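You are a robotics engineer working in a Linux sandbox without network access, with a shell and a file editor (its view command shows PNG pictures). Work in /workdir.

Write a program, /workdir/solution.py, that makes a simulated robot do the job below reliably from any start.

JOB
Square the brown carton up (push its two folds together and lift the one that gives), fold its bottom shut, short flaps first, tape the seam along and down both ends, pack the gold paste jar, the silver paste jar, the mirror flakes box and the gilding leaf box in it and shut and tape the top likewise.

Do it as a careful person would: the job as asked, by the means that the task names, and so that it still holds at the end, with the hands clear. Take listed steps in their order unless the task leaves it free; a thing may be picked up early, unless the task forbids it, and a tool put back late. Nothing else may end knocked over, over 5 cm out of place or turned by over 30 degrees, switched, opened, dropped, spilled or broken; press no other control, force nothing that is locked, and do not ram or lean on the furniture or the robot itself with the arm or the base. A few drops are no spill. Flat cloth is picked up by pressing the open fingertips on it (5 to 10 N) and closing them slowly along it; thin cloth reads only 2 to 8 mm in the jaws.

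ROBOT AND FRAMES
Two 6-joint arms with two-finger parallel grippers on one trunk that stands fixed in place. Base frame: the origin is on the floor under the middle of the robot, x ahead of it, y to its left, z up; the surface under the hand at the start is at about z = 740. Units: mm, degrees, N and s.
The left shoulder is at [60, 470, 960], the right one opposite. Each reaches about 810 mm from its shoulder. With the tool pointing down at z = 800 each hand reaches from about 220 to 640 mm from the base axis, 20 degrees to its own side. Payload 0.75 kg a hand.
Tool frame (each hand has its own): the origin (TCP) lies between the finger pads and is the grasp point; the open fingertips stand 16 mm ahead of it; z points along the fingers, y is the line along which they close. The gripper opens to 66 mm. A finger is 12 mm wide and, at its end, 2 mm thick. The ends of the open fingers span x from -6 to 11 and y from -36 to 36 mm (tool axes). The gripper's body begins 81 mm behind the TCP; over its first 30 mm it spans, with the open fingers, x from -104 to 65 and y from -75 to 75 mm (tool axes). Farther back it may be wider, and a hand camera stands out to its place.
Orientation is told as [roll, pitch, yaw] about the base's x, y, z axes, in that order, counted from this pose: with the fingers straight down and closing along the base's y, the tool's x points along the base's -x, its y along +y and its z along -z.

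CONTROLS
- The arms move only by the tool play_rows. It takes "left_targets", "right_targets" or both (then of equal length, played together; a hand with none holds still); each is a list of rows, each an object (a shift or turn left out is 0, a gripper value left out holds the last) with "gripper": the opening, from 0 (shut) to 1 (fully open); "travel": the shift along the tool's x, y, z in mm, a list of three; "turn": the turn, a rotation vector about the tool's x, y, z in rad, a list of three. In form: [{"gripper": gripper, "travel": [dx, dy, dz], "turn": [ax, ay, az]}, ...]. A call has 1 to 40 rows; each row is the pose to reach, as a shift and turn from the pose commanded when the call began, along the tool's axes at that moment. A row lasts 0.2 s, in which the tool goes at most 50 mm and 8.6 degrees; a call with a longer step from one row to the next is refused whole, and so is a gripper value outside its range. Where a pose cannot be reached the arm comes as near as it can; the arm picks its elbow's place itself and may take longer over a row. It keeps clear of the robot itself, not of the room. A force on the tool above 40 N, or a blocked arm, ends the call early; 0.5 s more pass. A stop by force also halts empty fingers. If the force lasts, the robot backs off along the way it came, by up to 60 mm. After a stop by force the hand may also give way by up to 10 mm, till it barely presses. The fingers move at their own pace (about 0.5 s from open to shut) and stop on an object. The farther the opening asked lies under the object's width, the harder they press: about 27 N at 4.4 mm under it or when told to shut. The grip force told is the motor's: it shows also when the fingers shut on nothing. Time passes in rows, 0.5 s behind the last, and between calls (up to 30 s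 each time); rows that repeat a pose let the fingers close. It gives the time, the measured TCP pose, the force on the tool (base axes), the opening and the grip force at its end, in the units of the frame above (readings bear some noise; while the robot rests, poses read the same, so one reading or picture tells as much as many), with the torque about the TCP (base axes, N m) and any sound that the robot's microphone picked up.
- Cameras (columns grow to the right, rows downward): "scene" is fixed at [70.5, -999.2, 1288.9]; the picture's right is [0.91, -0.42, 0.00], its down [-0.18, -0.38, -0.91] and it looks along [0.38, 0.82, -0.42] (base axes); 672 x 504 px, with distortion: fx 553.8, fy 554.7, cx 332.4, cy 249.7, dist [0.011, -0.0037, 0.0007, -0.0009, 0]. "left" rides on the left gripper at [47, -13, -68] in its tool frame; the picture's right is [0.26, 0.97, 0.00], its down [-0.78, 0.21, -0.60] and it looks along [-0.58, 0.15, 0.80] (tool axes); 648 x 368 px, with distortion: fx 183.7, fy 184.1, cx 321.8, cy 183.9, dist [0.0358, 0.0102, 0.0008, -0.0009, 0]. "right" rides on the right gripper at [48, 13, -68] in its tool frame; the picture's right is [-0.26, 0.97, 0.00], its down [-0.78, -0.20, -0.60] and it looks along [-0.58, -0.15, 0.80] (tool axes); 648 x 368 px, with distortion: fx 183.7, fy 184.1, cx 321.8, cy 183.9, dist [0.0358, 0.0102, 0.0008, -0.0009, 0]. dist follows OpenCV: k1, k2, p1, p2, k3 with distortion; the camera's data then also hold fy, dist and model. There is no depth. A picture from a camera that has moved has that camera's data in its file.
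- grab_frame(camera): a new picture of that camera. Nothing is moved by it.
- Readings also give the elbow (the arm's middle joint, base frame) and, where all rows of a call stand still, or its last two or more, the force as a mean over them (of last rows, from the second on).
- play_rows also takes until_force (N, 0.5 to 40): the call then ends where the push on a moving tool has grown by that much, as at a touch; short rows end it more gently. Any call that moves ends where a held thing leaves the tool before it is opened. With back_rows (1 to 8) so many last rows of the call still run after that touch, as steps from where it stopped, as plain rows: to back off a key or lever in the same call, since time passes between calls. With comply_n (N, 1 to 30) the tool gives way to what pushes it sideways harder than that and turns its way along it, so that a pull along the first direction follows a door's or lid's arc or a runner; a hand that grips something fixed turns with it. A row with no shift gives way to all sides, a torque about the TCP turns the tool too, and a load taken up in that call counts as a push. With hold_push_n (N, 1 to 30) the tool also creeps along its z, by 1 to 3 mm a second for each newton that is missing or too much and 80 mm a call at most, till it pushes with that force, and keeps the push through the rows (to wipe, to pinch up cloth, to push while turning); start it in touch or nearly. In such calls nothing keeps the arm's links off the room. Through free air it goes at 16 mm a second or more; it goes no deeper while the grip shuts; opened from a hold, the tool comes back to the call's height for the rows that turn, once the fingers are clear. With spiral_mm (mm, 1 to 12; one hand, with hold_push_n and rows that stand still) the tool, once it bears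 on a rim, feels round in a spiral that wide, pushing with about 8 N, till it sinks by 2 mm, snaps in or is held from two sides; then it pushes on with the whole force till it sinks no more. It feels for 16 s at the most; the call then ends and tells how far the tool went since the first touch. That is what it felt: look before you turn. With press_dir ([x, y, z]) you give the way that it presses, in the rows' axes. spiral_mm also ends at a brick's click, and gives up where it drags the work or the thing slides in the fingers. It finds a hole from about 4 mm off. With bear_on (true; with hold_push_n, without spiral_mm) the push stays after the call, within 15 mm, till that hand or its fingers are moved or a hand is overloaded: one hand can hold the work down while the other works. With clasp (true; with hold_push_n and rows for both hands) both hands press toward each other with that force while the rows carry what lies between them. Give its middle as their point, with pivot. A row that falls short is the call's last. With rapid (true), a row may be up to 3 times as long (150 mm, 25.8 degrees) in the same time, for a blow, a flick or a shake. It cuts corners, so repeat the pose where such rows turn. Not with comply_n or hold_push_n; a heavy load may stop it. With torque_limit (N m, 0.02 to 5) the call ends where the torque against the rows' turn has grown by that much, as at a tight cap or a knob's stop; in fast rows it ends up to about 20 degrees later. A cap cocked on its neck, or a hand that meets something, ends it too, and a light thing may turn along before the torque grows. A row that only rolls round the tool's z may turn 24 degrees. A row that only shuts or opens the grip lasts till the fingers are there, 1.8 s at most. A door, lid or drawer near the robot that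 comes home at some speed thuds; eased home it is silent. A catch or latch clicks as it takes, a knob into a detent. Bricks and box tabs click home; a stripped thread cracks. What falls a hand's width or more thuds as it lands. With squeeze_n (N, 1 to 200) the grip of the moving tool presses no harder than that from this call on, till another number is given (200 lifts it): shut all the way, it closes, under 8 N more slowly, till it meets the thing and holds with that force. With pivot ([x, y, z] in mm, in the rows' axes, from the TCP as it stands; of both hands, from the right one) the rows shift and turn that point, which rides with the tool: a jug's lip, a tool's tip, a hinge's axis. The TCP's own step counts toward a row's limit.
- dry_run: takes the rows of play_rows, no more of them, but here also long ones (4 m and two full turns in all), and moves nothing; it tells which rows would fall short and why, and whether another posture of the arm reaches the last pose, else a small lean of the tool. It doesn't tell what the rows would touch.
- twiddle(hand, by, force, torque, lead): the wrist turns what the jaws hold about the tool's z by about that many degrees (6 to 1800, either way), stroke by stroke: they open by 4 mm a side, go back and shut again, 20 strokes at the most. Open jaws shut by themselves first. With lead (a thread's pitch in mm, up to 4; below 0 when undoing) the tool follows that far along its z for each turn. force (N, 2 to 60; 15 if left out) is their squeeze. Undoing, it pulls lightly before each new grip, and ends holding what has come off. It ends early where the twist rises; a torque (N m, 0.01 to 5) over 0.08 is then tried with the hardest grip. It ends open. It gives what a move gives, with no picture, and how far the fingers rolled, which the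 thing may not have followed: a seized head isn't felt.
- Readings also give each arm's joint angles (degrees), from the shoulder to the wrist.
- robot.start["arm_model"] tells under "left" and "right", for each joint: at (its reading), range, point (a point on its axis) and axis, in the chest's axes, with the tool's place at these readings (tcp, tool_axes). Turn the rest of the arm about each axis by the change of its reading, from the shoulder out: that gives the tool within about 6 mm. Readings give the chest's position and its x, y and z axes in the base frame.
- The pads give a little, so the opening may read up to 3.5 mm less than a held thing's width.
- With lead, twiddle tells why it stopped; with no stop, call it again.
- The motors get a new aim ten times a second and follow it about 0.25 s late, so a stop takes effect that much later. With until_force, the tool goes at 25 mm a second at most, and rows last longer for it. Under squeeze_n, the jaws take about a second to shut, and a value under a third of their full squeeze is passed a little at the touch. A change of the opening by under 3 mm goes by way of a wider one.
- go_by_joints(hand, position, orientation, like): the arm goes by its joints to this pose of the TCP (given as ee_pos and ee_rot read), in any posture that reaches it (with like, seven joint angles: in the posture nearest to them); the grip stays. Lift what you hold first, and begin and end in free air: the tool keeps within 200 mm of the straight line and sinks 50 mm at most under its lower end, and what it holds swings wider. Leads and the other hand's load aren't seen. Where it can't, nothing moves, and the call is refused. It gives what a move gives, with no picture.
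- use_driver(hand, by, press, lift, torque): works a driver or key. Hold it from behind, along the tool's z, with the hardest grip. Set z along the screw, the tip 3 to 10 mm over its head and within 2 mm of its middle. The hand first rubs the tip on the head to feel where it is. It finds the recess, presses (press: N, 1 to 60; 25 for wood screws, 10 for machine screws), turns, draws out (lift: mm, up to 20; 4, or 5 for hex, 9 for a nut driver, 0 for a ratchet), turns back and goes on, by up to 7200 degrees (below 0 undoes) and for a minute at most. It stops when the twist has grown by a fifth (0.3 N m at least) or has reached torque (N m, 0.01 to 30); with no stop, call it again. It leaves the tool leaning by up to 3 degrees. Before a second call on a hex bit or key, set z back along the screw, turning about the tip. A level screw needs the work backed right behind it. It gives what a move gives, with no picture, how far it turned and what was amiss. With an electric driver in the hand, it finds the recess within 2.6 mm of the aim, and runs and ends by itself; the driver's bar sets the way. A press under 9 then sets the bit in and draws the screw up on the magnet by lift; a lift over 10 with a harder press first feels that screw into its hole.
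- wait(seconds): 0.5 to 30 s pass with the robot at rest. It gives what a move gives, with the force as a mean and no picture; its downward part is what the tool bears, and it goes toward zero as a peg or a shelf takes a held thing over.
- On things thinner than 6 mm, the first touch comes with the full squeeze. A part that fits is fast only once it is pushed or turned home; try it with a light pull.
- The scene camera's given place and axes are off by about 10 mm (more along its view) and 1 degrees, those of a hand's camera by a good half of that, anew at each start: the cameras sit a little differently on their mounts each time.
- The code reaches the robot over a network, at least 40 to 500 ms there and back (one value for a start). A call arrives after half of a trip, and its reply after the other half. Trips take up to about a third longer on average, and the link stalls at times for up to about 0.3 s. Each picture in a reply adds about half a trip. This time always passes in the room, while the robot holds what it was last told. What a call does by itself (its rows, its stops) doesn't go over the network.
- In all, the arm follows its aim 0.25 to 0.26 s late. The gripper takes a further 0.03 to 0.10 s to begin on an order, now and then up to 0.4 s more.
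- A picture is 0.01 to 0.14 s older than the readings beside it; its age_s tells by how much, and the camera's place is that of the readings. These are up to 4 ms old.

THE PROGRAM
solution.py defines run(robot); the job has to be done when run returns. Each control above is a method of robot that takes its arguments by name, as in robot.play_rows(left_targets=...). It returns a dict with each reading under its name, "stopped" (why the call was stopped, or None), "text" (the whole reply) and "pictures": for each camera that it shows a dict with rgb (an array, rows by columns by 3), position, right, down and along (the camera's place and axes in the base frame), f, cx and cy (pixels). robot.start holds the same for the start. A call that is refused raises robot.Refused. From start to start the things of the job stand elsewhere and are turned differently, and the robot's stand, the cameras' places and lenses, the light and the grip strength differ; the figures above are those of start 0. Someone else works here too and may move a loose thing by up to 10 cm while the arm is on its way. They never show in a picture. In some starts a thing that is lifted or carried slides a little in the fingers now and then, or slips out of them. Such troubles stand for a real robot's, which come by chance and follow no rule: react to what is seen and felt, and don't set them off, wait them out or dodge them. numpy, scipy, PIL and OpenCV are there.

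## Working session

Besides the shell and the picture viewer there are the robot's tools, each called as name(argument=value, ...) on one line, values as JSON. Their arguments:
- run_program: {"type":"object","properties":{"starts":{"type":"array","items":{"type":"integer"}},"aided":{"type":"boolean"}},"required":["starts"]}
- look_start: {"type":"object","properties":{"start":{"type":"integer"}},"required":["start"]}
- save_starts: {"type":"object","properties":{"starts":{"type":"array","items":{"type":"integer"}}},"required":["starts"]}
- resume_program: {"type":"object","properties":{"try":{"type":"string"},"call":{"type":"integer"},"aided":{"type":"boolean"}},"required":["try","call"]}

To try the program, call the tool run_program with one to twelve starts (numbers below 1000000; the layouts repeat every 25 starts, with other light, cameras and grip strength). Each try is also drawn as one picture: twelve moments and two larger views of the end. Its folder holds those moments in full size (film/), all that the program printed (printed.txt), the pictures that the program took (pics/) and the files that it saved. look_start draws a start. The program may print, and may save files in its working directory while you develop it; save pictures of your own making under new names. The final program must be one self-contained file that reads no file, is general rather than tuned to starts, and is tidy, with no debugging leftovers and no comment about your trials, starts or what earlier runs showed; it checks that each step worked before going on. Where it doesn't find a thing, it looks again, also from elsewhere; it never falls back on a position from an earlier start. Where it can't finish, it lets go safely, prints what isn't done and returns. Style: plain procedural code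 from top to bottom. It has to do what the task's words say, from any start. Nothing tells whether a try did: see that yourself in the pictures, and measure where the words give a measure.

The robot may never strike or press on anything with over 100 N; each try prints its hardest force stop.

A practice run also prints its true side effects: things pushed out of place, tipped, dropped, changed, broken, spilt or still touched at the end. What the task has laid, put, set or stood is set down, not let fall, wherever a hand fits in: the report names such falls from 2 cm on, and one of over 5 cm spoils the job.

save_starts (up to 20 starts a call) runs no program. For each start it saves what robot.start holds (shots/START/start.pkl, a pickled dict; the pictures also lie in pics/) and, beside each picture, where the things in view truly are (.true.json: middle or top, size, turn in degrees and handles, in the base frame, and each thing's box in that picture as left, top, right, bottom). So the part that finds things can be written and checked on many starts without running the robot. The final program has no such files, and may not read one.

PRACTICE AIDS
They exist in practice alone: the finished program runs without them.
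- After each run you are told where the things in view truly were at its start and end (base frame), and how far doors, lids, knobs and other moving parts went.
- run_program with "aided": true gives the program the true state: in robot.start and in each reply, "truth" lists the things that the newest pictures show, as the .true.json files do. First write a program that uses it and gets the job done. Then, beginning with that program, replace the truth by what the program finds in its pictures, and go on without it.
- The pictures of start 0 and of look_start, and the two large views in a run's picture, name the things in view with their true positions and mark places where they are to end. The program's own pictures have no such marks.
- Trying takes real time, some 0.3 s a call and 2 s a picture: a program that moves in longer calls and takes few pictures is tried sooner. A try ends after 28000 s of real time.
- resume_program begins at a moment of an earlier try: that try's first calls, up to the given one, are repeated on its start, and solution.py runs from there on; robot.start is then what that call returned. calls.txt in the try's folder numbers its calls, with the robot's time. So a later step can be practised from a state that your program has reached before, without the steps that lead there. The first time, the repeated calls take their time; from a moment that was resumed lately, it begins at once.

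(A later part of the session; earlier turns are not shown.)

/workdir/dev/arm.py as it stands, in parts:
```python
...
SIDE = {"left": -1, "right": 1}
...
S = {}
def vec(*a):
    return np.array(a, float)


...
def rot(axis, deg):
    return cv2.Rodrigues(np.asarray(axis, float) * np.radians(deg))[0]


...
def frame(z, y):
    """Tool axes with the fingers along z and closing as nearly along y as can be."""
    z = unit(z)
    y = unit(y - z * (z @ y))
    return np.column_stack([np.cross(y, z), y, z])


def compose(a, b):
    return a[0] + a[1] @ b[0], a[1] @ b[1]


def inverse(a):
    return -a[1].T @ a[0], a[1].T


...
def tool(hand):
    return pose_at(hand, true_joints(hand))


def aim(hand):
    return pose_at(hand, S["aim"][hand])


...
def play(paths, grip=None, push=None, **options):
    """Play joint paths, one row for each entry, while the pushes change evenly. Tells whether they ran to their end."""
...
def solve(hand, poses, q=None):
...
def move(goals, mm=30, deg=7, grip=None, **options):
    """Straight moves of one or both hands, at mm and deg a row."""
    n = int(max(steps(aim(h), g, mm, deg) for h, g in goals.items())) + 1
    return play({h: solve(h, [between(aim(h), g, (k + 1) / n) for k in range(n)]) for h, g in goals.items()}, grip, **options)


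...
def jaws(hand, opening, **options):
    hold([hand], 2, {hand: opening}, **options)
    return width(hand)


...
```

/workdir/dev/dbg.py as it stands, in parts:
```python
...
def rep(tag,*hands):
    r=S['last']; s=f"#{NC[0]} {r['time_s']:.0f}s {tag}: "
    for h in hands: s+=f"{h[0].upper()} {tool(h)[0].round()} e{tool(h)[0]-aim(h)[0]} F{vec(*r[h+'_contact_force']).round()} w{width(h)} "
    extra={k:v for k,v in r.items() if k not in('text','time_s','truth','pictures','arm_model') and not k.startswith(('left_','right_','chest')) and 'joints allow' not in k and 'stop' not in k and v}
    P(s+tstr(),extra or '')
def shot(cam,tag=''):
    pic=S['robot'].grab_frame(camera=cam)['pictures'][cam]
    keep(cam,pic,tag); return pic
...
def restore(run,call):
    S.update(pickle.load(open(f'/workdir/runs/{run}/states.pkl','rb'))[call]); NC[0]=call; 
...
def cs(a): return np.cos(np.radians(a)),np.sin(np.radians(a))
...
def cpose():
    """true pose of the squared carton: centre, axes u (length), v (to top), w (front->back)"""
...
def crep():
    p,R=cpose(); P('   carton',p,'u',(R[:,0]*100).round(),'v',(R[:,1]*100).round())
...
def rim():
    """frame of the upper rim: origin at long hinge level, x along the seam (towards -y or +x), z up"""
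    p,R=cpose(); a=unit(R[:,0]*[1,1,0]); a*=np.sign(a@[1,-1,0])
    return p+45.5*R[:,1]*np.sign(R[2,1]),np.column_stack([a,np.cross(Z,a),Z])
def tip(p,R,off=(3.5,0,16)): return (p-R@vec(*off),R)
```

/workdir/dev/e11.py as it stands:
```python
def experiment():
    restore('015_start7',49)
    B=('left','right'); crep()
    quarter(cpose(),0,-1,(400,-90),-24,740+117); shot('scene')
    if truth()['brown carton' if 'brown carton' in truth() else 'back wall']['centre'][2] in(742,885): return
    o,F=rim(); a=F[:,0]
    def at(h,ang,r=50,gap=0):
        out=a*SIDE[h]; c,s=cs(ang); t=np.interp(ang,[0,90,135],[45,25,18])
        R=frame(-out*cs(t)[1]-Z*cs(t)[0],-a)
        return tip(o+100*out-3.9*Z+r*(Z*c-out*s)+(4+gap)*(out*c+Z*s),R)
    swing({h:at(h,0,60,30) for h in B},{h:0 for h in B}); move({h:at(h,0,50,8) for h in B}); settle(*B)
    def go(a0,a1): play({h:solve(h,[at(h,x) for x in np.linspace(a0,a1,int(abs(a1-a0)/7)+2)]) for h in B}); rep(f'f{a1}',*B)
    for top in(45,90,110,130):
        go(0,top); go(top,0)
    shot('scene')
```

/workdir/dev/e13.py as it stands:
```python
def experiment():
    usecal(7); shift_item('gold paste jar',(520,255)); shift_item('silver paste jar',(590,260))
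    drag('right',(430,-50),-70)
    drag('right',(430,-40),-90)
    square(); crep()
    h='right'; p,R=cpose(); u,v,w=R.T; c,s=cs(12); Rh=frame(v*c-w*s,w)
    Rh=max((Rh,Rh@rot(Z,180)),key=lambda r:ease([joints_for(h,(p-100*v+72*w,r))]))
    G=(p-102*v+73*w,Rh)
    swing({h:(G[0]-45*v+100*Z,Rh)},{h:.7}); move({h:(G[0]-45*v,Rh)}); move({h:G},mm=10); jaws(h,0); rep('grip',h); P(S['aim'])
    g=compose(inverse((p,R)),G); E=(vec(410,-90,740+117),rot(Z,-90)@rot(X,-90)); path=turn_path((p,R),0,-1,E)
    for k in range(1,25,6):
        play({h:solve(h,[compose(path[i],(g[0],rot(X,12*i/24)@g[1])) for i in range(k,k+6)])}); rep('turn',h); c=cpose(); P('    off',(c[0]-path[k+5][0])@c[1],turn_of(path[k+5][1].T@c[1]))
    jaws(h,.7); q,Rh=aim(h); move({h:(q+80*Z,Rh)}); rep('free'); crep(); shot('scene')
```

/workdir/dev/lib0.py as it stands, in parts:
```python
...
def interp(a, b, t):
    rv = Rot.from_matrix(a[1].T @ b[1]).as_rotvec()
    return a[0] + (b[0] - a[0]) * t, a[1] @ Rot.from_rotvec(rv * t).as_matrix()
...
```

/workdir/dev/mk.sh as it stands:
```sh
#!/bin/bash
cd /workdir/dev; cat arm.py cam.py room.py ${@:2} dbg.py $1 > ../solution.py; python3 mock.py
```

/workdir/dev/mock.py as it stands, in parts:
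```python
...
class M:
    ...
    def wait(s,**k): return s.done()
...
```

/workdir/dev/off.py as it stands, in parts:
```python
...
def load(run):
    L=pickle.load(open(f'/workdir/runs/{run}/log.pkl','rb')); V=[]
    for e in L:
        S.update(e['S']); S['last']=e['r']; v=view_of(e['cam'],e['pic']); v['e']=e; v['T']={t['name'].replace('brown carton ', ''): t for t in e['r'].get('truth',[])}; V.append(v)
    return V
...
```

```bash
cd /workdir; python3 - <<'E'
s=open('/workdir/dev/mock.py').read()
s=s.replace("if m:\n","import json,glob\nst['truth']=[t for f in glob.glob(f'/workdir/shots/{n%25}/pics/*.true.json') for t in json.load(open(f))['things']]\nif m:\n")
open('/workdir/dev/mock.py','w').write(s)
s=open('/workdir/dev/e13.py').read()
a=s.index("    h='right'")
open('/workdir/dev/e13.py','w').write(s[:a])
open('/workdir/dev/e14.py','w').write("def experiment():\n    restore('021_start7',XX)\n"+s[a:])
E
sed -i 's/; P(.real.,round(time.time()-t))/; P("real",round(time.time()-t),"calls",NC[0])/' dev/dbg.py
dev/mk.sh e13.py
```

```text
mock ok
```

run_program(starts=[7], aided=true)

```text
start 7: the program ran to its end; ended at 86 s after 54 calls; force stops 1, the hardest at 43 N; side effects: none; picture: runs/021_start7/film.png
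truly, at the start (base frame, mm): brown carton middle [355.0, -29.0, 742.0], turned -97.0 degrees; gold paste jar middle [338.0, 167.0, 758.0], turned 19.0 degrees; brown carton inside top [315.0, -24.0, 813.0], turned -97.0 degrees; silver paste jar middle [446.0, 137.0, 758.0], turned -123.0 degrees; mirror flakes box middle [610.0, 169.0, 757.0], turned 85.0 degrees; gilding leaf box middle [431.0, 245.0, 754.0], turned -179.0 degrees; brown carton left wall middle [358.0, 1.0, 748.0], turned to 2.0 degrees (shut 90.0, open 0.0); brown carton left bottom flap middle [281.0, 10.0, 748.0], turned to 0.0 degrees (shut 90.0, open 0.0); brown carton front bottom flap middle [274.0, -19.0, 742.0], turned to 0.0 degrees (shut 90.0, open 0.0); brown carton left top flap middle [435.0, -8.0, 748.0], turned to 0.0 degrees (shut 90.0, open 0.0); brown carton front top flap middle [435.0, -38.0, 742.0], turned to 0.0 degrees (shut 90.0, open 0.0); brown carton back wall middle [338.0, -167.0, 751.0], turned to 178.0 degrees (shut 90.0, open 0.0); brown carton back bottom flap middle [257.0, -158.0, 751.0], turned to 0.0 degrees (shut 90.0, open 0.0); brown carton back top flap middle [419.0, -177.0, 751.0], turned to 0.0 degrees (shut 90.0, open 0.0)
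truly, at the end (base frame, mm): brown carton middle [416.0, -42.0, 742.0], turned -74.0 degrees; gold paste jar middle [520.0, 257.0, 758.0], turned 20.0 degrees; brown carton inside top [378.0, -53.0, 814.0], turned -74.0 degrees; silver paste jar middle [363.0, 141.0, 758.0], turned -120.0 degrees; mirror flakes box middle [610.0, 169.0, 757.0], turned 85.0 degrees; gilding leaf box middle [431.0, 245.0, 754.0], turned -179.0 degrees; brown carton back wall middle [455.0, -176.0, 751.0], turned to 178.0 degrees (shut 90.0, open 0.0); brown carton back bottom flap middle [377.0, -199.0, 750.0], turned to 0.3 degrees (shut 90.0, open 0.0); brown carton back top flap middle [533.0, -153.0, 750.0], turned to 0.3 degrees (shut 90.0, open 0.0); red tape gun middle [435.0, -461.0, 769.0], turned 23.0 degrees; brown carton left wall middle [408.0, -13.0, 748.0], turned to 2.0 degrees (shut 90.0, open 0.0); brown carton front bottom flap middle [338.0, -65.0, 742.0], turned to -0.0 degrees (shut 90.0, open 0.0); brown carton front top flap middle [494.0, -19.0, 742.0], turned to -0.1 degrees (shut 90.0, open 0.0); brown carton left top flap middle [482.0, 9.0, 748.0], turned to 0.1 degrees (shut 90.0, open 0.0); brown carton left bottom flap middle [333.0, -35.0, 748.0], turned to 0.1 degrees (shut 90.0, open 0.0); carton leaflet middle [730.0, -553.0, 873.0], turned -91.0 degrees
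truly, parts that move: brown carton left wall turns from 90 (shut) to 0 (open) degrees: 2 at the start, 2 to 2 on the way, 2 at the end; brown carton left bottom flap turns from 90 (shut) to 0 (open) degrees: 0 at the start, 0 to 0.1 on the way, 0.1 at the end; brown carton front bottom flap turns from 90 (shut) to 0 (open) degrees: 0 at the start, 0 to 0.1 on the way, -0 at the end; brown carton left top flap turns from 90 (shut) to 0 (open) degrees: 0 at the start, 0 to 0.1 on the way, 0.1 at the end; brown carton front top flap turns from 90 (shut) to 0 (open) degrees: 0 at the start, -0.1 to 0.1 on the way, -0.1 at the end; brown carton back wall turns from 90 (shut) to 0 (open) degrees: 178 at the start, 178 to 178 on the way, 178 at the end; brown carton back bottom flap turns from 90 (shut) to 0 (open) degrees: 0 at the start, 0 to 0.3 on the way, 0.3 at the end; brown carton back top flap turns from 90 (shut) to 0 (open) degrees: 0 at the start, 0 to 0.3 on the way, 0.3 at the end
```

```bash
cd /workdir; sed 's/ B:.*//' runs/021_start7/out.txt
```

```text
#21 29s press: R [ 347. -127.  769.] e[ 0.9 -1.8  1.2] F[ 0. -1. 18.] w65.5 ton[355, -28, 742] y-97 t0 wall 2.0
#22 32s dragged: R [ 463. -139.  769.] e[-3.2  1.9  0.9] F[-12.  -7.   8.] w65.9 ton[471, -40, 742] y-98 t0 wall 2.0
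#23 34s dragged: R [ 467. -140.  769.] e[ 1.6 -0.4  1.1] F[-5. -5.  6.] w65.9 ton[433, -48, 742] y-72 t0 wall 2.0
#27 39s press: R [ 465. -140.  769.] e[-0.2 -0.7  1. ] F[ 3. -1. 12.] w65.9 ton[431, -48, 742] y-71 t0 wall 2.0
#28 41s dragged: R [ 436. -136.  769.] e[ 3.7 -1.   1. ] F[11.  7.  3.] w65.5 ton[402, -45, 742] y-71 t0 wall 2.0
#29 42s dragged: R [ 433. -136.  769.] e[-0.4  0.   1.3] F[3. 2. 0.] w65.9 ton[411, -38, 742] y-76 t0 wall 2.0
#37 STOPPED stopped in row 3 (right hand): the force on the tool passed its limit at 43 N (the readings are from after the
#39 54s touch: L [387.  72. 756.] e[ 0.1 -0.2  0.6] F[ 0. -1. -1.] w0.0 R [ 484. -290.  773.] e[-0.1 -0.   0.2] F[-0. -2.  2.] w10.1 ton[411, -38, 742] y-76 t0 wall 2.0
#40 57s push18: L [387.  65. 759.] e[-0.3 -4.9  4.6] F[-8. 17. 10.] w0.0 R [ 479. -277.  769.] e[ 3.3  7.9 10.8] F[  5. -12.  14.] w11.2 ton[411, -41, 742] y-76 t0 wall 2.0
#41 60s push24: L [387.  66. 757.] e[-0.6 -4.8  3.4] F[-8. 19.  8.] w0.0 R [ 474. -277.  772.] e[-2.1  7.3  0.9] F[ 12. -12.  -6.] w13.0 ton[410, -41, 742] y-77 t0 wall 2.0
#42 62s a20: L [387.  65. 758.] e[-0.1 -5.5  3.8] F[-6. 15. 10.] w0.0 R [ 474. -277.  799.] e[ 0.1 -0.3 -1. ] F[ 11. -12.  -4.] w13.0 ton[410, -42, 750] y-77 t5 wall 2.0
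#43 STOPPED stopped in row 17 (right hand): the arm was blocked (hand on something outside); the commanded pose is now the
#45 67s a70: L [388.  66. 758.] e[-0.4  0.6 -0.6] F[-1.  2. -1.] w0.0 R [ 485. -253.  884.] e[ 0.  -0.2  0.2] F[-0.  0. -1.] w10.4 ton[416, -42, 742] y-74 t0 wall 2.0
#46 69s a80: L [389.  65. 758.] e[ 0.1 -0.3  0.3] F[-1. -1. -1.] w0.0 R [ 444. -170.  884.] e[-4.5  2.2 -6.7] F[-7. -3.  0.] w10.4 ton[416, -42, 742] y-74 t0 wall 2.0
#49 74s a110: L [358. 187. 923.] e[-0.2  0.4  1.4] F[ 4. -3. -3.] w0.0 R [ 429. -105.  877.] e[-1.6 -2.9 -7. ] F[-7. -5.  1.] w10.4 ton[416, -42, 742] y-74 t0 wall 2.0
#50 77s a136: L [358. 188. 923.] e[-0.6  0.7  1.3] F[ 4. -4. -1.] w0.0 R [417. -55. 843.] e[-1.  -4.1 -6.3] F[-7. -5.  2.] w10.4 ton[416, -42, 742] y-74 t0 wall 2.0
#52 83s a100: L [357. 188. 923.] e[-1.1  1.3  1.2] F[ 3. -3. -2.] w0.0 R [ 435. -127.  882.] e[-1.5 -1.4 -8.1] F[ 8.  6. -3.] w10.4 ton[416, -42, 742] y-74 t0 wall 2.0
#53 85s a70: L [357. 188. 923.] e[-1.2  1.5  1.4] F[ 2. -3. -2.] w0.0 R [ 454. -195.  883.] e[ 0.1 -0.  -1.2] F[ 7.  3. -1.] w10.4 ton[416, -42, 742] y-74 t0 wall 2.0
#54 86s REST: ton[416, -42, 742] y-74 t0 wall 2.0
   carton [ 435.6 -109.   746.6] u [ 28. -96.   0.] v [96. 28.  0.]
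real 70 calls 54
```

```bash
cd /workdir
sed -i "s/'021_start7',XX/'015_start7',49/" dev/e14.py; cat >> dev/e14.py <<'E'
    if cpose()[1][2,1]>-.9: return
    B=('left','right')
E
sed -n '/o,F=rim/,$p' dev/e11.py >> dev/e14.py; dev/mk.sh e14.py; sed -n 2p /tmp/mock/out.txt
```

```text
EXC
Traceback (most recent call last):
  File "/workdir/solution.py", line 441, in run
    try: experiment()
         ~~~~~~~~~~^^
  File "/workdir/solution.py", line 543, in experiment
    play({h:solve(h,[compose(path[i],(g[0],rot(X,12*i/24)@g[1])) for i in range(k,k+6)])}); rep('turn',h); c=cpose(); P('    off',(c[0]-path[k+5][0])@c[1],turn_of(path[k+5][1].T@c[1]))
            ~~~~~^^^^^^^^^^^^^^^^^^^^^^^^^^^^^^^^^^^^^^^^^^^^^^^^^^^^^^^^^^^^^^^^^^^^^^^
  File "/workdir/solution.py", line 225, in solve
    raise Trouble(f"the {hand} hand can't reach {np.round(pose[0])} {q}")
Trouble: the right hand can't reach [ 368.  -63. 1020.] [  67.7   10.3  104.7  -71.8   43.2 -174.3]

real 0 calls 54

{'left': array([ 42.7,  22.3, 114.9,  52.1,  17. ,  19.3]), 'right': array([  71.2,   30.1,  121.9, -124.9,   60. , -113. ])}
```

```bash
cd /workdir; sed -i "s/Rh=max((Rh,Rh/Rh=min((Rh,Rh/" dev/e14.py; dev/mk.sh e14.py; sed -n 2p /tmp/mock/out.txt
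```

```text
EXC
Traceback (most recent call last):
  File "/workdir/solution.py", line 441, in run
    try: experiment()
         ~~~~~~~~~~^^
  File "/workdir/solution.py", line 543, in experiment
    play({h:solve(h,[compose(path[i],(g[0],rot(X,12*i/24)@g[1])) for i in range(k,k+6)])}); rep('turn',h); c=cpose(); P('    off',(c[0]-path[k+5][0])@c[1],turn_of(path[k+5][1].T@c[1]))
            ~~~~~^^^^^^^^^^^^^^^^^^^^^^^^^^^^^^^^^^^^^^^^^^^^^^^^^^^^^^^^^^^^^^^^^^^^^^^
  File "/workdir/solution.py", line 225, in solve
    raise Trouble(f"the {hand} hand can't reach {np.round(pose[0])} {q}")
Trouble: the right hand can't reach [ 368.  -63. 1020.] [  67.7   10.3  104.7  -71.8   43.2 -174.3]

real 0 calls 54

{'left': array([ 42.7,  22.3, 114.9,  52.1,  17. ,  19.3]), 'right': array([  71.2,   30.1,  121.9, -124.9,   60. , -113. ])}
```

```bash
cd /workdir; sed -i "s/^    Rh=min((Rh,Rh.*/    Rh=Rh@rot(Z,180)/" dev/e14.py; dev/mk.sh e14.py; sed -n 2p /tmp/mock/out.txt
```

```text
EXC
Traceback (most recent call last):
  File "/workdir/solution.py", line 441, in run
    try: experiment()
         ~~~~~~~~~~^^
  File "/workdir/solution.py", line 543, in experiment
    play({h:solve(h,[compose(path[i],(g[0],rot(X,12*i/24)@g[1])) for i in range(k,k+6)])}); rep('turn',h); c=cpose(); P('    off',(c[0]-path[k+5][0])@c[1],turn_of(path[k+5][1].T@c[1]))
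            ~~~~~^^^^^^^^^^^^^^^^^^^^^^^^^^^^^^^^^^^^^^^^^^^^^^^^^^^^^^^^^^^^^^^^^^^^^^^
  File "/workdir/solution.py", line 225, in solve
    raise Trouble(f"the {hand} hand can't reach {np.round(pose[0])} {q}")
Trouble: the right hand can't reach [479. -87. 991.] None

real 0 calls 56

{'left': array([ 42.7,  22.3, 114.9,  52.1,  17. ,  19.3]), 'right': array([  71.2,   30.1,  121.9, -124.9,   60. ,   67. ])}
```

resume_program(try="015_start7", call=49, aided=true)

```text
start 7: the program ran to its end; ended at 91 s after 7 calls; force stops 0; side effects: kit carton back bottom is still touched; picture: runs/022_start7/film.png
truly, at the start (base frame, mm): brown carton middle [355.0, -29.0, 742.0], turned -97.0 degrees; gold paste jar middle [338.0, 167.0, 758.0], turned 19.0 degrees; brown carton inside top [315.0, -24.0, 813.0], turned -97.0 degrees; silver paste jar middle [446.0, 137.0, 758.0], turned -123.0 degrees; mirror flakes box middle [610.0, 169.0, 757.0], turned 85.0 degrees; gilding leaf box middle [431.0, 245.0, 754.0], turned -179.0 degrees; brown carton left wall middle [358.0, 1.0, 748.0], turned to 2.0 degrees (shut 90.0, open 0.0); brown carton left bottom flap middle [281.0, 10.0, 748.0], turned to 0.0 degrees (shut 90.0, open 0.0); brown carton front bottom flap middle [274.0, -19.0, 742.0], turned to 0.0 degrees (shut 90.0, open 0.0); brown carton left top flap middle [435.0, -8.0, 748.0], turned to 0.0 degrees (shut 90.0, open 0.0); brown carton front top flap middle [435.0, -38.0, 742.0], turned to 0.0 degrees (shut 90.0, open 0.0); brown carton back wall middle [338.0, -167.0, 751.0], turned to 178.0 degrees (shut 90.0, open 0.0); brown carton back bottom flap middle [257.0, -158.0, 751.0], turned to 0.0 degrees (shut 90.0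, open 0.0); brown carton back top flap middle [419.0, -177.0, 751.0], turned to 0.0 degrees (shut 90.0, open 0.0)
truly, at the end (base frame, mm): brown carton middle [341.0, -81.0, 892.0], turned -85.0 degrees; gold paste jar middle [519.0, 256.0, 758.0], turned 19.0 degrees; brown carton inside top [401.0, -76.0, 949.0], turned -85.0 degrees; silver paste jar middle [589.0, 261.0, 758.0], turned -123.0 degrees; mirror flakes box middle [610.0, 169.0, 757.0], turned 85.0 degrees; gilding leaf box middle [431.0, 245.0, 754.0], turned -179.0 degrees; brown carton back bottom flap middle [461.0, -80.0, 1007.0], turned to -0.8 degrees (shut 90.0, open 0.0); brown carton back wall middle [481.0, -79.0, 928.0], turned to 93.9 degrees (shut 90.0, open 0.0); brown carton left bottom flap middle [383.0, 21.0, 984.0], turned to 0.0 degrees (shut 90.0, open 0.0); brown carton right bottom flap middle [400.0, -182.0, 986.0], turned to -0.0 degrees (shut 90.0, open 0.0); brown carton front bottom flap middle [321.0, -82.0, 971.0], turned to 0.2 degrees (shut 90.0, open 0.0); brown carton left wall middle [403.0, 22.0, 909.0], turned to 86.1 degrees (shut 90.0, open 0.0); brown carton right wall middle [419.0, -181.0, 911.0], turned to 86.1 degrees (shut 90.0, open 0.0); brown carton back top flap middle [501.0, -78.0, 849.0], turned to 0.0 degrees (shut 90.0, open 0.0); brown carton left top flap middle [422.0, 22.0, 834.0], turned to 0.0 degrees (shut 90.0, open 0.0); brown carton front top flap middle [362.0, -80.0, 814.0], turned to 1.3 degrees (shut 90.0, open 0.0)
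truly, parts that move: brown carton left wall turns from 90 (shut) to 0 (open) degrees: 2 at the start, 2 to 87 on the way, 86.1 at the end; brown carton left bottom flap turns from 90 (shut) to 0 (open) degrees: 0 at the start, 0 to 0 on the way, 0 at the end; brown carton front bottom flap turns from 90 (shut) to 0 (open) degrees: 0 at the start, 0 to 0.2 on the way, 0.2 at the end; brown carton left top flap turns from 90 (shut) to 0 (open) degrees: 0 at the start, 0 to 0 on the way, 0 at the end; brown carton front top flap turns from 90 (shut) to 0 (open) degrees: 0 at the start, 0 to 1.3 on the way, 1.3 at the end; brown carton back wall turns from 90 (shut) to 0 (open) degrees: 178 at the start, 93 to 178 on the way, 93.9 at the end; brown carton back bottom flap turns from 90 (shut) to 0 (open) degrees: 0 at the start, -2.7 to 0.2 on the way, -0.8 at the end; brown carton back top flap turns from 90 (shut) to 0 (open) degrees: 0 at the start, 0 to 0 on the way, 0 at the end
EXC
```

```bash
cd /workdir; sed 's/ T:.*//' runs/022_start7/out.txt
```

```text
#53 86s grip: R [348. -65. 890.] e[1.6 2.9 3.3] F[-4. -6.  7.] w4.0 ton[438, -22, 742] y-66 t0 wall 87.0 B:l0,r-0,f0,b-3
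{'left': array([ 42.7,  22.3, 114.9,  52.1,  17. ,  19.3]), 'right': array([  71.2,   30. ,  122. , -125. ,   59.9,   67. ])}
#54 88s turn: R [ 362.  -63. 1004.] e[-0.1  1.1 -3.3] F[-1.  0. -5.] w2.5 ton[387, -51, 830] y-70 t26 wall 86.5 B:l0,r-0,f0,b0
    off [  0.2  -9.4 -18.8] [-9.  -0.6 -0.2]
#55 90s turn: R [ 404.  -62. 1036.] e[-0.6  0.3 -2.5] F[-5. -8. -4.] w2.5 ton[356, -70, 867] y-78 t51 wall 86.4 B:l0,r-0,f0,b0
    off [  1.4  -6.3 -12.2] [-6.2 -0.6 -0.4]
#56 91s turn: R [ 455.  -75. 1027.] e[-0.2 -0.1 -1.6] F[-11. -12.  -7.] w2.5 ton[341, -81, 893] y-85 t76 wall 86.1 B:l0,r-0,f0,b-1
    off [ 1.5 -2.  -4.3] [-2.5 -0.3 -0.4]
Traceback (most recent call last):
  File "solution.py", line 441, in run
    try: experiment()
         ~~~~~~~~~~^^
  File "solution.py", line 543, in experiment
    play({h:solve(h,[compose(path[i],(g[0],rot(X,12*i/24)@g[1])) for i in range(k,k+6)])}); rep('turn',h); c=cpose(); P('    off',(c[0]-path[k+5][0])@c[1],turn_of(path[k+5][1].T@c[1]))
            ~~~~~^^^^^^^^^^^^^^^^^^^^^^^^^^^^^^^^^^^^^^^^^^^^^^^^^^^^^^^^^^^^^^^^^^^^^^^
  File "solution.py", line 225, in solve
    raise Trouble(f"the {hand} hand can't reach {np.round(pose[0])} {q}")
<run_path>.Trouble: the right hand can't reach [479. -87. 991.] None

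real 19 calls 56
```

```bash
cd /workdir; cat > dev/e15.py <<'E'
def experiment():
    restore('022_start7',56); h='right'; B=('left','right')
    g=compose(inverse(cpose()),tool(h)); E=(vec(390,-120,740+118),rot(Z,-90)@rot(X,-90))
    move({h:compose((E[0]+25*Z,E[1]),g)},mm=15); move({h:compose(E,g)},mm=5); rep('down',h)
    jaws(h,.7); q,Rh=aim(h); move({h:(q+50*Z,Rh)}); rep('free'); crep()
    move({h:(q+vec(-70,-150,70),Rh)})
E
sed -n '/o,F=rim/,$p' dev/e11.py | sed 's/o,F=rim()/o,F=rim() if cpose()[1][2,1]<-.9 else (vec(390,-120,903),rot(Z,-90))/' >> dev/e15.py; dev/mk.sh e15.py
```

```text
mock ok
```

resume_program(try="022_start7", call=56, aided=true)

```text
start 7: the program ran to its end; ended at 133 s after 17 calls; force stops 0; side effects: none; picture: runs/023_start7/film.png
truly, at the start (base frame, mm): brown carton middle [355.0, -29.0, 742.0], turned -97.0 degrees; gold paste jar middle [338.0, 167.0, 758.0], turned 19.0 degrees; brown carton inside top [315.0, -24.0, 813.0], turned -97.0 degrees; silver paste jar middle [446.0, 137.0, 758.0], turned -123.0 degrees; mirror flakes box middle [610.0, 169.0, 757.0], turned 85.0 degrees; gilding leaf box middle [431.0, 245.0, 754.0], turned -179.0 degrees; brown carton left wall middle [358.0, 1.0, 748.0], turned to 2.0 degrees (shut 90.0, open 0.0); brown carton left bottom flap middle [281.0, 10.0, 748.0], turned to 0.0 degrees (shut 90.0, open 0.0); brown carton front bottom flap middle [274.0, -19.0, 742.0], turned to 0.0 degrees (shut 90.0, open 0.0); brown carton left top flap middle [435.0, -8.0, 748.0], turned to 0.0 degrees (shut 90.0, open 0.0); brown carton front top flap middle [435.0, -38.0, 742.0], turned to 0.0 degrees (shut 90.0, open 0.0); brown carton back wall middle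 [338.0, -167.0, 751.0], turned to 178.0 degrees (shut 90.0, open 0.0); brown carton back bottom flap middle [257.0, -158.0, 751.0], turned to 0.0 degrees (shut 90.0, open 0.0); brown carton back top flap middle [419.0, -177.0, 751.0], turned to 0.0 degrees (shut 90.0, open 0.0)
truly, at the end (base frame, mm): brown carton middle [322.0, -115.0, 856.0], turned -91.0 degrees; gold paste jar middle [519.0, 256.0, 758.0], turned 19.0 degrees; silver paste jar middle [589.0, 261.0, 758.0], turned -123.0 degrees; mirror flakes box middle [610.0, 169.0, 757.0], turned 85.0 degrees; gilding leaf box middle [431.0, 245.0, 754.0], turned -179.0 degrees; brown carton right bottom flap middle [393.0, -189.0, 914.0], turned to 64.0 degrees (shut 90.0, open 0.0); brown carton left bottom flap middle [393.0, -49.0, 916.0], turned to 60.8 degrees (shut 90.0, open 0.0); brown carton right wall middle [391.0, -221.0, 856.0], turned to 87.2 degrees (shut 90.0, open 0.0); brown carton left wall middle [396.0, -18.0, 856.0], turned to 87.2 degrees (shut 90.0, open 0.0); brown carton back bottom flap middle [465.0, -125.0, 938.0], turned to -1.0 degrees (shut 90.0, open 0.0); brown carton front bottom flap middle [322.0, -115.0, 938.0], turned to 0.1 degrees (shut 90.0, open 0.0); brown carton back wall middle [465.0, -124.0, 856.0], turned to 92.8 degrees (shut 90.0, open 0.0); brown carton right top flap middle [391.0, -221.0, 779.0], turned to -0.0 degrees (shut 90.0, open 0.0); brown carton left top flap middle [396.0, -18.0, 779.0], turned to 0.0 degrees (shut 90.0, open 0.0); brown carton back top flap middle [464.0, -124.0, 775.0], turned to 0.7 degrees (shut 90.0, open 0.0); brown carton front top flap middle [322.0, -115.0, 775.0], turned to 0.9 degrees (shut 90.0, open 0.0)
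truly, parts that move: brown carton left wall turns from 90 (shut) to 0 (open) degrees: 2 at the start, 2 to 88.2 on the way, 87.2 at the end; brown carton left bottom flap turns from 90 (shut) to 0 (open) degrees: 0 at the start, 0 to 117.8 on the way, 60.8 at the end; brown carton front bottom flap turns from 90 (shut) to 0 (open) degrees: 0 at the start, 0 to 0.2 on the way, 0.1 at the end; brown carton left top flap turns from 90 (shut) to 0 (open) degrees: 0 at the start, 0 to 0 on the way, 0 at the end; brown carton front top flap turns from 90 (shut) to 0 (open) degrees: 0 at the start, 0 to 0.9 on the way, 0.9 at the end; brown carton back wall turns from 90 (shut) to 0 (open) degrees: 178 at the start, 91.8 to 178 on the way, 92.8 at the end; brown carton back bottom flap turns from 90 (shut) to 0 (open) degrees: 0 at the start, -2.7 to 0.2 on the way, -1 at the end; brown carton back top flap turns from 90 (shut) to 0 (open) degrees: 0 at the start, 0 to 1.9 on the way, 0.7 at the end
```

```bash
cd /workdir; cat runs/023_start7/out.txt | cut -c1-220
```

```text
#58 94s down: R [ 463. -119.  959.] e[ 0.7  0.7 -0.2] F[13. 11.  2.] w2.5 ton[320, -114, 857] y-90 t89 wall 86.1 B:l0,r-0,f0,b-1 T:l0,r-0,b0  
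#60 97s free: ton[320, -114, 856] y-90 t90 wall 86.0 B:l0,r-0,f0,b-1 T:l0,r-0,b0  
   carton [ 391.9 -119.   856.3] u [  -0. -100.   -0.] v [   0.    0. -100.]
#65 106s f45: L [400. -37. 950.] e[4.9 5.  1.3] F[-7. 13. -0.] w0.0 R [ 399. -199.  949.] e[ 3.6 -3.2  0.1] F[-6. -8.  2.] w0.0 ton[324, -112, 856] y-92 t90 wall 87.3 B:l40,r42,f0,b-1 T:l0,r-0,b1  
#66 109s f0: L [396.  -4. 960.] e[-0.   0.1  0.8] F[ 7. -7. -1.] w0.0 R [ 395. -233.  960.] e[-0.6  0.9  0.4] F[ 8.  3. -2.] w0.0 ton[320, -114, 856] y-90 t90 wall 87.1 B:l17,r19,f0,b-1 T:l0,r-0,b1  
#67 112s f90: L [399. -60. 921.] e[4.  1.8 4.9] F[-8. 14.  2.] w0.0 R [ 398. -177.  919.] e[ 2.5 -1.4  3. ] F[-5. -7.  3.] w0.0 ton[323, -114, 856] y-91 t90 wall 88.2 B:l82,r86,f0,b-1 T:l0,r-0,b2  
#68 116s f0: L [396.  -4. 960.] e[ 0.4 -0.3  1.1] F[ 6. -8. -0.] w0.0 R [ 395. -233.  959.] e[-0.2  1.4  0.1] F[ 7.  3. -1.] w0.0 ton[321, -115, 856] y-91 t90 wall 87.3 B:l41,r43,f0,b-1 T:l0,r-0,b1  
#69 120s f110: L [397. -63. 908.] e[ 1.6 -1.2  8.4] F[-0.  1.  4.] w0.0 R [ 397. -176.  902.] e[1.7 0.3 2.9] F[-5. -6.  4.] w0.0 ton[322, -114, 856] y-91 t90 wall 87.4 B:l97,r106,f0,b-1 T:l0,r-0,b2  
#70 124s f0: L [396.  -4. 960.] e[ 0.8 -0.4  1.2] F[ 7. -8. -0.] w0.0 R [ 395. -233.  959.] e[-0.3  1.3 -0.3] F[ 8.  4. -2.] w0.0 ton[321, -114, 856] y-91 t90 wall 87.1 B:l50,r54,f0,b-1 T:l0,r-0,b1  
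#71 128s f130: L [396. -58. 891.] e[ 0.7 -3.1  7.3] F[ 2. -2.  5.] w0.0 R [ 395. -180.  887.] e[0.3 2.9 2.6] F[2. 1. 6.] w0.0 ton[321, -114, 856] y-91 t90 wall 87.1 B:l118,r124,f0,b-1 T:l0,r-0,b0  
#72 133s f0: L [396.  -4. 961.] e[ 0.8 -0.1  1.4] F[ 8. -7.  0.] w0.0 R [ 395. -233.  959.] e[-0.4  0.9  0.2] F[ 7.  2. -2.] w0.0 ton[322, -115, 856] y-91 t90 wall 87.2 B:l61,r64,f0,b-1 T:l0,r-0,b1  
real 38 calls 73
```

```bash
cd /workdir; cat > dev/e16.py <<'E'
def experiment():
    restore('023_start7',72); B=('left','right')
    o,F=rim(); a=F[:,0]
    def at(h,ang,r=50,gap=0):
        out=a*SIDE[h]; c,s=cs(ang); t=np.interp(ang,[0,90,135],[45,25,18])
        R=frame(-out*cs(t)[1]-Z*cs(t)[0],-a)
        return tip(o+100*out-3.9*Z+r*(Z*c-out*s)+(4+gap)*(out*c+Z*s),R)
    def go(a0,a1,r=50): play({h:solve(h,[at(h,x,r) for x in np.linspace(a0,a1,int(abs(a1-a0)/7)+2)]) for h in B}); rep(f'f{a1}')
    go(0,50)
    for top,t in((100,4),(100,25),(130,4),(130,25),(155,1)):
        go(50,top); S['last']=S['robot'].wait(seconds=t); rep(f'wait{t}',*B); go(top,50)
    S['last']=S['robot'].wait(seconds=20); rep('later')
    shot('scene')
E
dev/mk.sh e16.py
```

```text
mock ok
```

resume_program(try="023_start7", call=72, aided=true)

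```text
start 7: the program ran to its end; ended at 249 s after 18 calls; force stops 0; side effects: none; picture: runs/024_start7/film.png
truly, at the start (base frame, mm): brown carton middle [355.0, -29.0, 742.0], turned -97.0 degrees; gold paste jar middle [338.0, 167.0, 758.0], turned 19.0 degrees; brown carton inside top [315.0, -24.0, 813.0], turned -97.0 degrees; silver paste jar middle [446.0, 137.0, 758.0], turned -123.0 degrees; mirror flakes box middle [610.0, 169.0, 757.0], turned 85.0 degrees; gilding leaf box middle [431.0, 245.0, 754.0], turned -179.0 degrees; brown carton left wall middle [358.0, 1.0, 748.0], turned to 2.0 degrees (shut 90.0, open 0.0); brown carton left bottom flap middle [281.0, 10.0, 748.0], turned to 0.0 degrees (shut 90.0, open 0.0); brown carton front bottom flap middle [274.0, -19.0, 742.0], turned to 0.0 degrees (shut 90.0, open 0.0); brown carton left top flap middle [435.0, -8.0, 748.0], turned to 0.0 degrees (shut 90.0, open 0.0); brown carton front top flap middle [435.0, -38.0, 742.0], turned to 0.0 degrees (shut 90.0, open 0.0); brown carton back wall middle [338.0, -167.0, 751.0], turned to 178.0 degrees (shut 90.0, open 0.0); brown carton back bottom flap middle [257.0, -158.0, 751.0], turned to 0.0 degrees (shut 90.0, open 0.0); brown carton back top flap middle [419.0, -177.0, 751.0], turned to 0.0 degrees (shut 90.0, open 0.0)
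truly, at the end (base frame, mm): brown carton middle [322.0, -115.0, 856.0], turned -91.0 degrees; gold paste jar middle [519.0, 256.0, 758.0], turned 19.0 degrees; brown carton inside top [393.0, -116.0, 896.0], turned -91.0 degrees; silver paste jar middle [589.0, 261.0, 758.0], turned -123.0 degrees; mirror flakes box middle [610.0, 169.0, 757.0], turned 85.0 degrees; gilding leaf box middle [431.0, 245.0, 754.0], turned -179.0 degrees; brown carton right bottom flap middle [394.0, -186.0, 904.0], turned to 81.3 degrees (shut 90.0, open 0.0); brown carton left bottom flap middle [393.0, -53.0, 904.0], turned to 81.0 degrees (shut 90.0, open 0.0); brown carton right wall middle [392.0, -221.0, 856.0], turned to 87.2 degrees (shut 90.0, open 0.0); brown carton back bottom flap middle [466.0, -123.0, 938.0], turned to -0.9 degrees (shut 90.0, open 0.0); brown carton left wall middle [395.0, -17.0, 856.0], turned to 87.2 degrees (shut 90.0, open 0.0); brown carton front bottom flap middle [322.0, -115.0, 938.0], turned to -0.1 degrees (shut 90.0, open 0.0); brown carton back wall middle [465.0, -123.0, 856.0], turned to 92.8 degrees (shut 90.0, open 0.0); brown carton right top flap middle [392.0, -221.0, 779.0], turned to -0.0 degrees (shut 90.0, open 0.0); brown carton left top flap middle [395.0, -17.0, 779.0], turned to 0.0 degrees (shut 90.0, open 0.0); brown carton back top flap middle [465.0, -123.0, 775.0], turned to 0.1 degrees (shut 90.0, open 0.0)
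truly, parts that move: brown carton left wall turns from 90 (shut) to 0 (open) degrees: 2 at the start, 2 to 88.2 on the way, 87.2 at the end; brown carton left bottom flap turns from 90 (shut) to 0 (open) degrees: 0 at the start, 0 to 137.6 on the way, 81 at the end; brown carton front bottom flap turns from 90 (shut) to 0 (open) degrees: 0 at the start, -0.1 to 0.2 on the way, -0.1 at the end; brown carton left top flap turns from 90 (shut) to 0 (open) degrees: 0 at the start, 0 to 0 on the way, 0 at the end; brown carton front top flap turns from 90 (shut) to 0 (open) degrees: 0 at the start, 0 to 1.3 on the way, 1.1 at the end; brown carton back wall turns from 90 (shut) to 0 (open) degrees: 178 at the start, 91.8 to 178 on the way, 92.8 at the end; brown carton back bottom flap turns from 90 (shut) to 0 (open) degrees: 0 at the start, -1.3 to 0 on the way, -0.9 at the end; brown carton back top flap turns from 90 (shut) to 0 (open) degrees: 0 at the start, -0.1 to 1.9 on the way, 0.1 at the end
```

```bash
cd /workdir; sed 's/ton\[.*t90//; s/ T:.*//' runs/024_start7/out.txt
```

```text
#73 136s f50:  wall 87.2 B:l61,r64,f0,b-1
#74 138s f100:  wall 87.2 B:l93,r98,f0,b-1
#75 143s wait4: L [400. -63. 912.] e[ 1.4 -0.3  3.7] F[-3.  5.  2.] w0.0 R [ 397. -175.  909.] e[1.  1.5 1.3] F[-5. -4.  1.] w0.0  wall 87.2 B:l93,r98,f0,b-1
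#76 145s f50:  wall 87.2 B:l61,r64,f0,b-1
#77 148s f100:  wall 87.2 B:l93,r98,f-0,b-1
#78 173s wait25: L [400. -64. 910.] e[ 1.4 -1.2  2.5] F[-0.  2.  3.] w0.0 R [ 398. -174.  909.] e[2.  2.2 0.8] F[-2. -2.  1.] w0.0  wall 87.2 B:l95,r98,f-0,b-1
#79 176s f50:  wall 87.2 B:l61,r64,f-0,b-1
#80 179s f130:  wall 87.1 B:l120,r124,f-0,b-1
#81 183s wait4: L [398. -57. 887.] e[-0.6 -1.6  3.4] F[ 2. -3.  3.] w0.0 R [ 395. -181.  885.] e[-0.9  2.6  1. ] F[1. 1. 5.] w0.0  wall 87.1 B:l123,r125,f-0,b-1
#82 187s f50:  wall 87.2 B:l72,r74,f-0,b-1
#83 190s f130:  wall 87.1 B:l123,r125,f-0,b-1
#84 216s wait25: L [397. -56. 882.] e[-1.6 -0.3 -2.4] F[ 0. -0.  3.] w0.0 R [ 394. -183.  883.] e[-1.6  1.  -1.3] F[-0.  0.  2.] w0.0  wall 87.1 B:l128,r129,f-0,b-1
#85 219s f50:  wall 87.2 B:l77,r78,f-0,b-1
#86 223s f155:  wall 86.6 B:l138,r137,f-0,b-1
#87 224s wait1: L [394. -47. 879.] e[-4.8 -7.2  9.3] F[  8. -17.   2.] w0.0 R [ 395. -188.  877.] e[-0.2 11.3  7.8] F[ 6. 12. 10.] w0.0  wall 86.6 B:l137,r137,f-0,b-1
#88 228s f50:  wall 87.2 B:l81,r81,f-0,b-1
#89 249s later:  wall 87.2 B:l81,r81,f-0,b-1
real 108 calls 90
```

```bash
cd /workdir; ls; ls dev runs
```

```text
__pycache__
dev
pics
runs
shots
solution.py
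start0
v
dev:
a1.py
a10.py
a2.py
a3.py
a4.py
a5.py
a6.py
a7.py
a8.py
a9.py
arm.py
cam.py
dbg.py
e1.py
e10.py
e11.py
e12.py
e13.py
e14.py
e15.py
e16.py
e2.py
e3.py
e4.py
e5.py
e6.py
e7.py
e8.py
e9.py
lib0.py
mk.sh
mock.py
mont.py
off.py
p1.py
room.py
vis0.py

runs:
003_start1
004_start10
004_start19
004_start7
005_start19
005_start7
006_start7
007_start19
007_start7
008_start7
009_start7
010_start7
011_start7
012_start7
013_start7
014_start7
015_start7
016_start7
017_start7
018_start7
019_start7
020_start7
021_start7
022_start7
023_start7
024_start7
```

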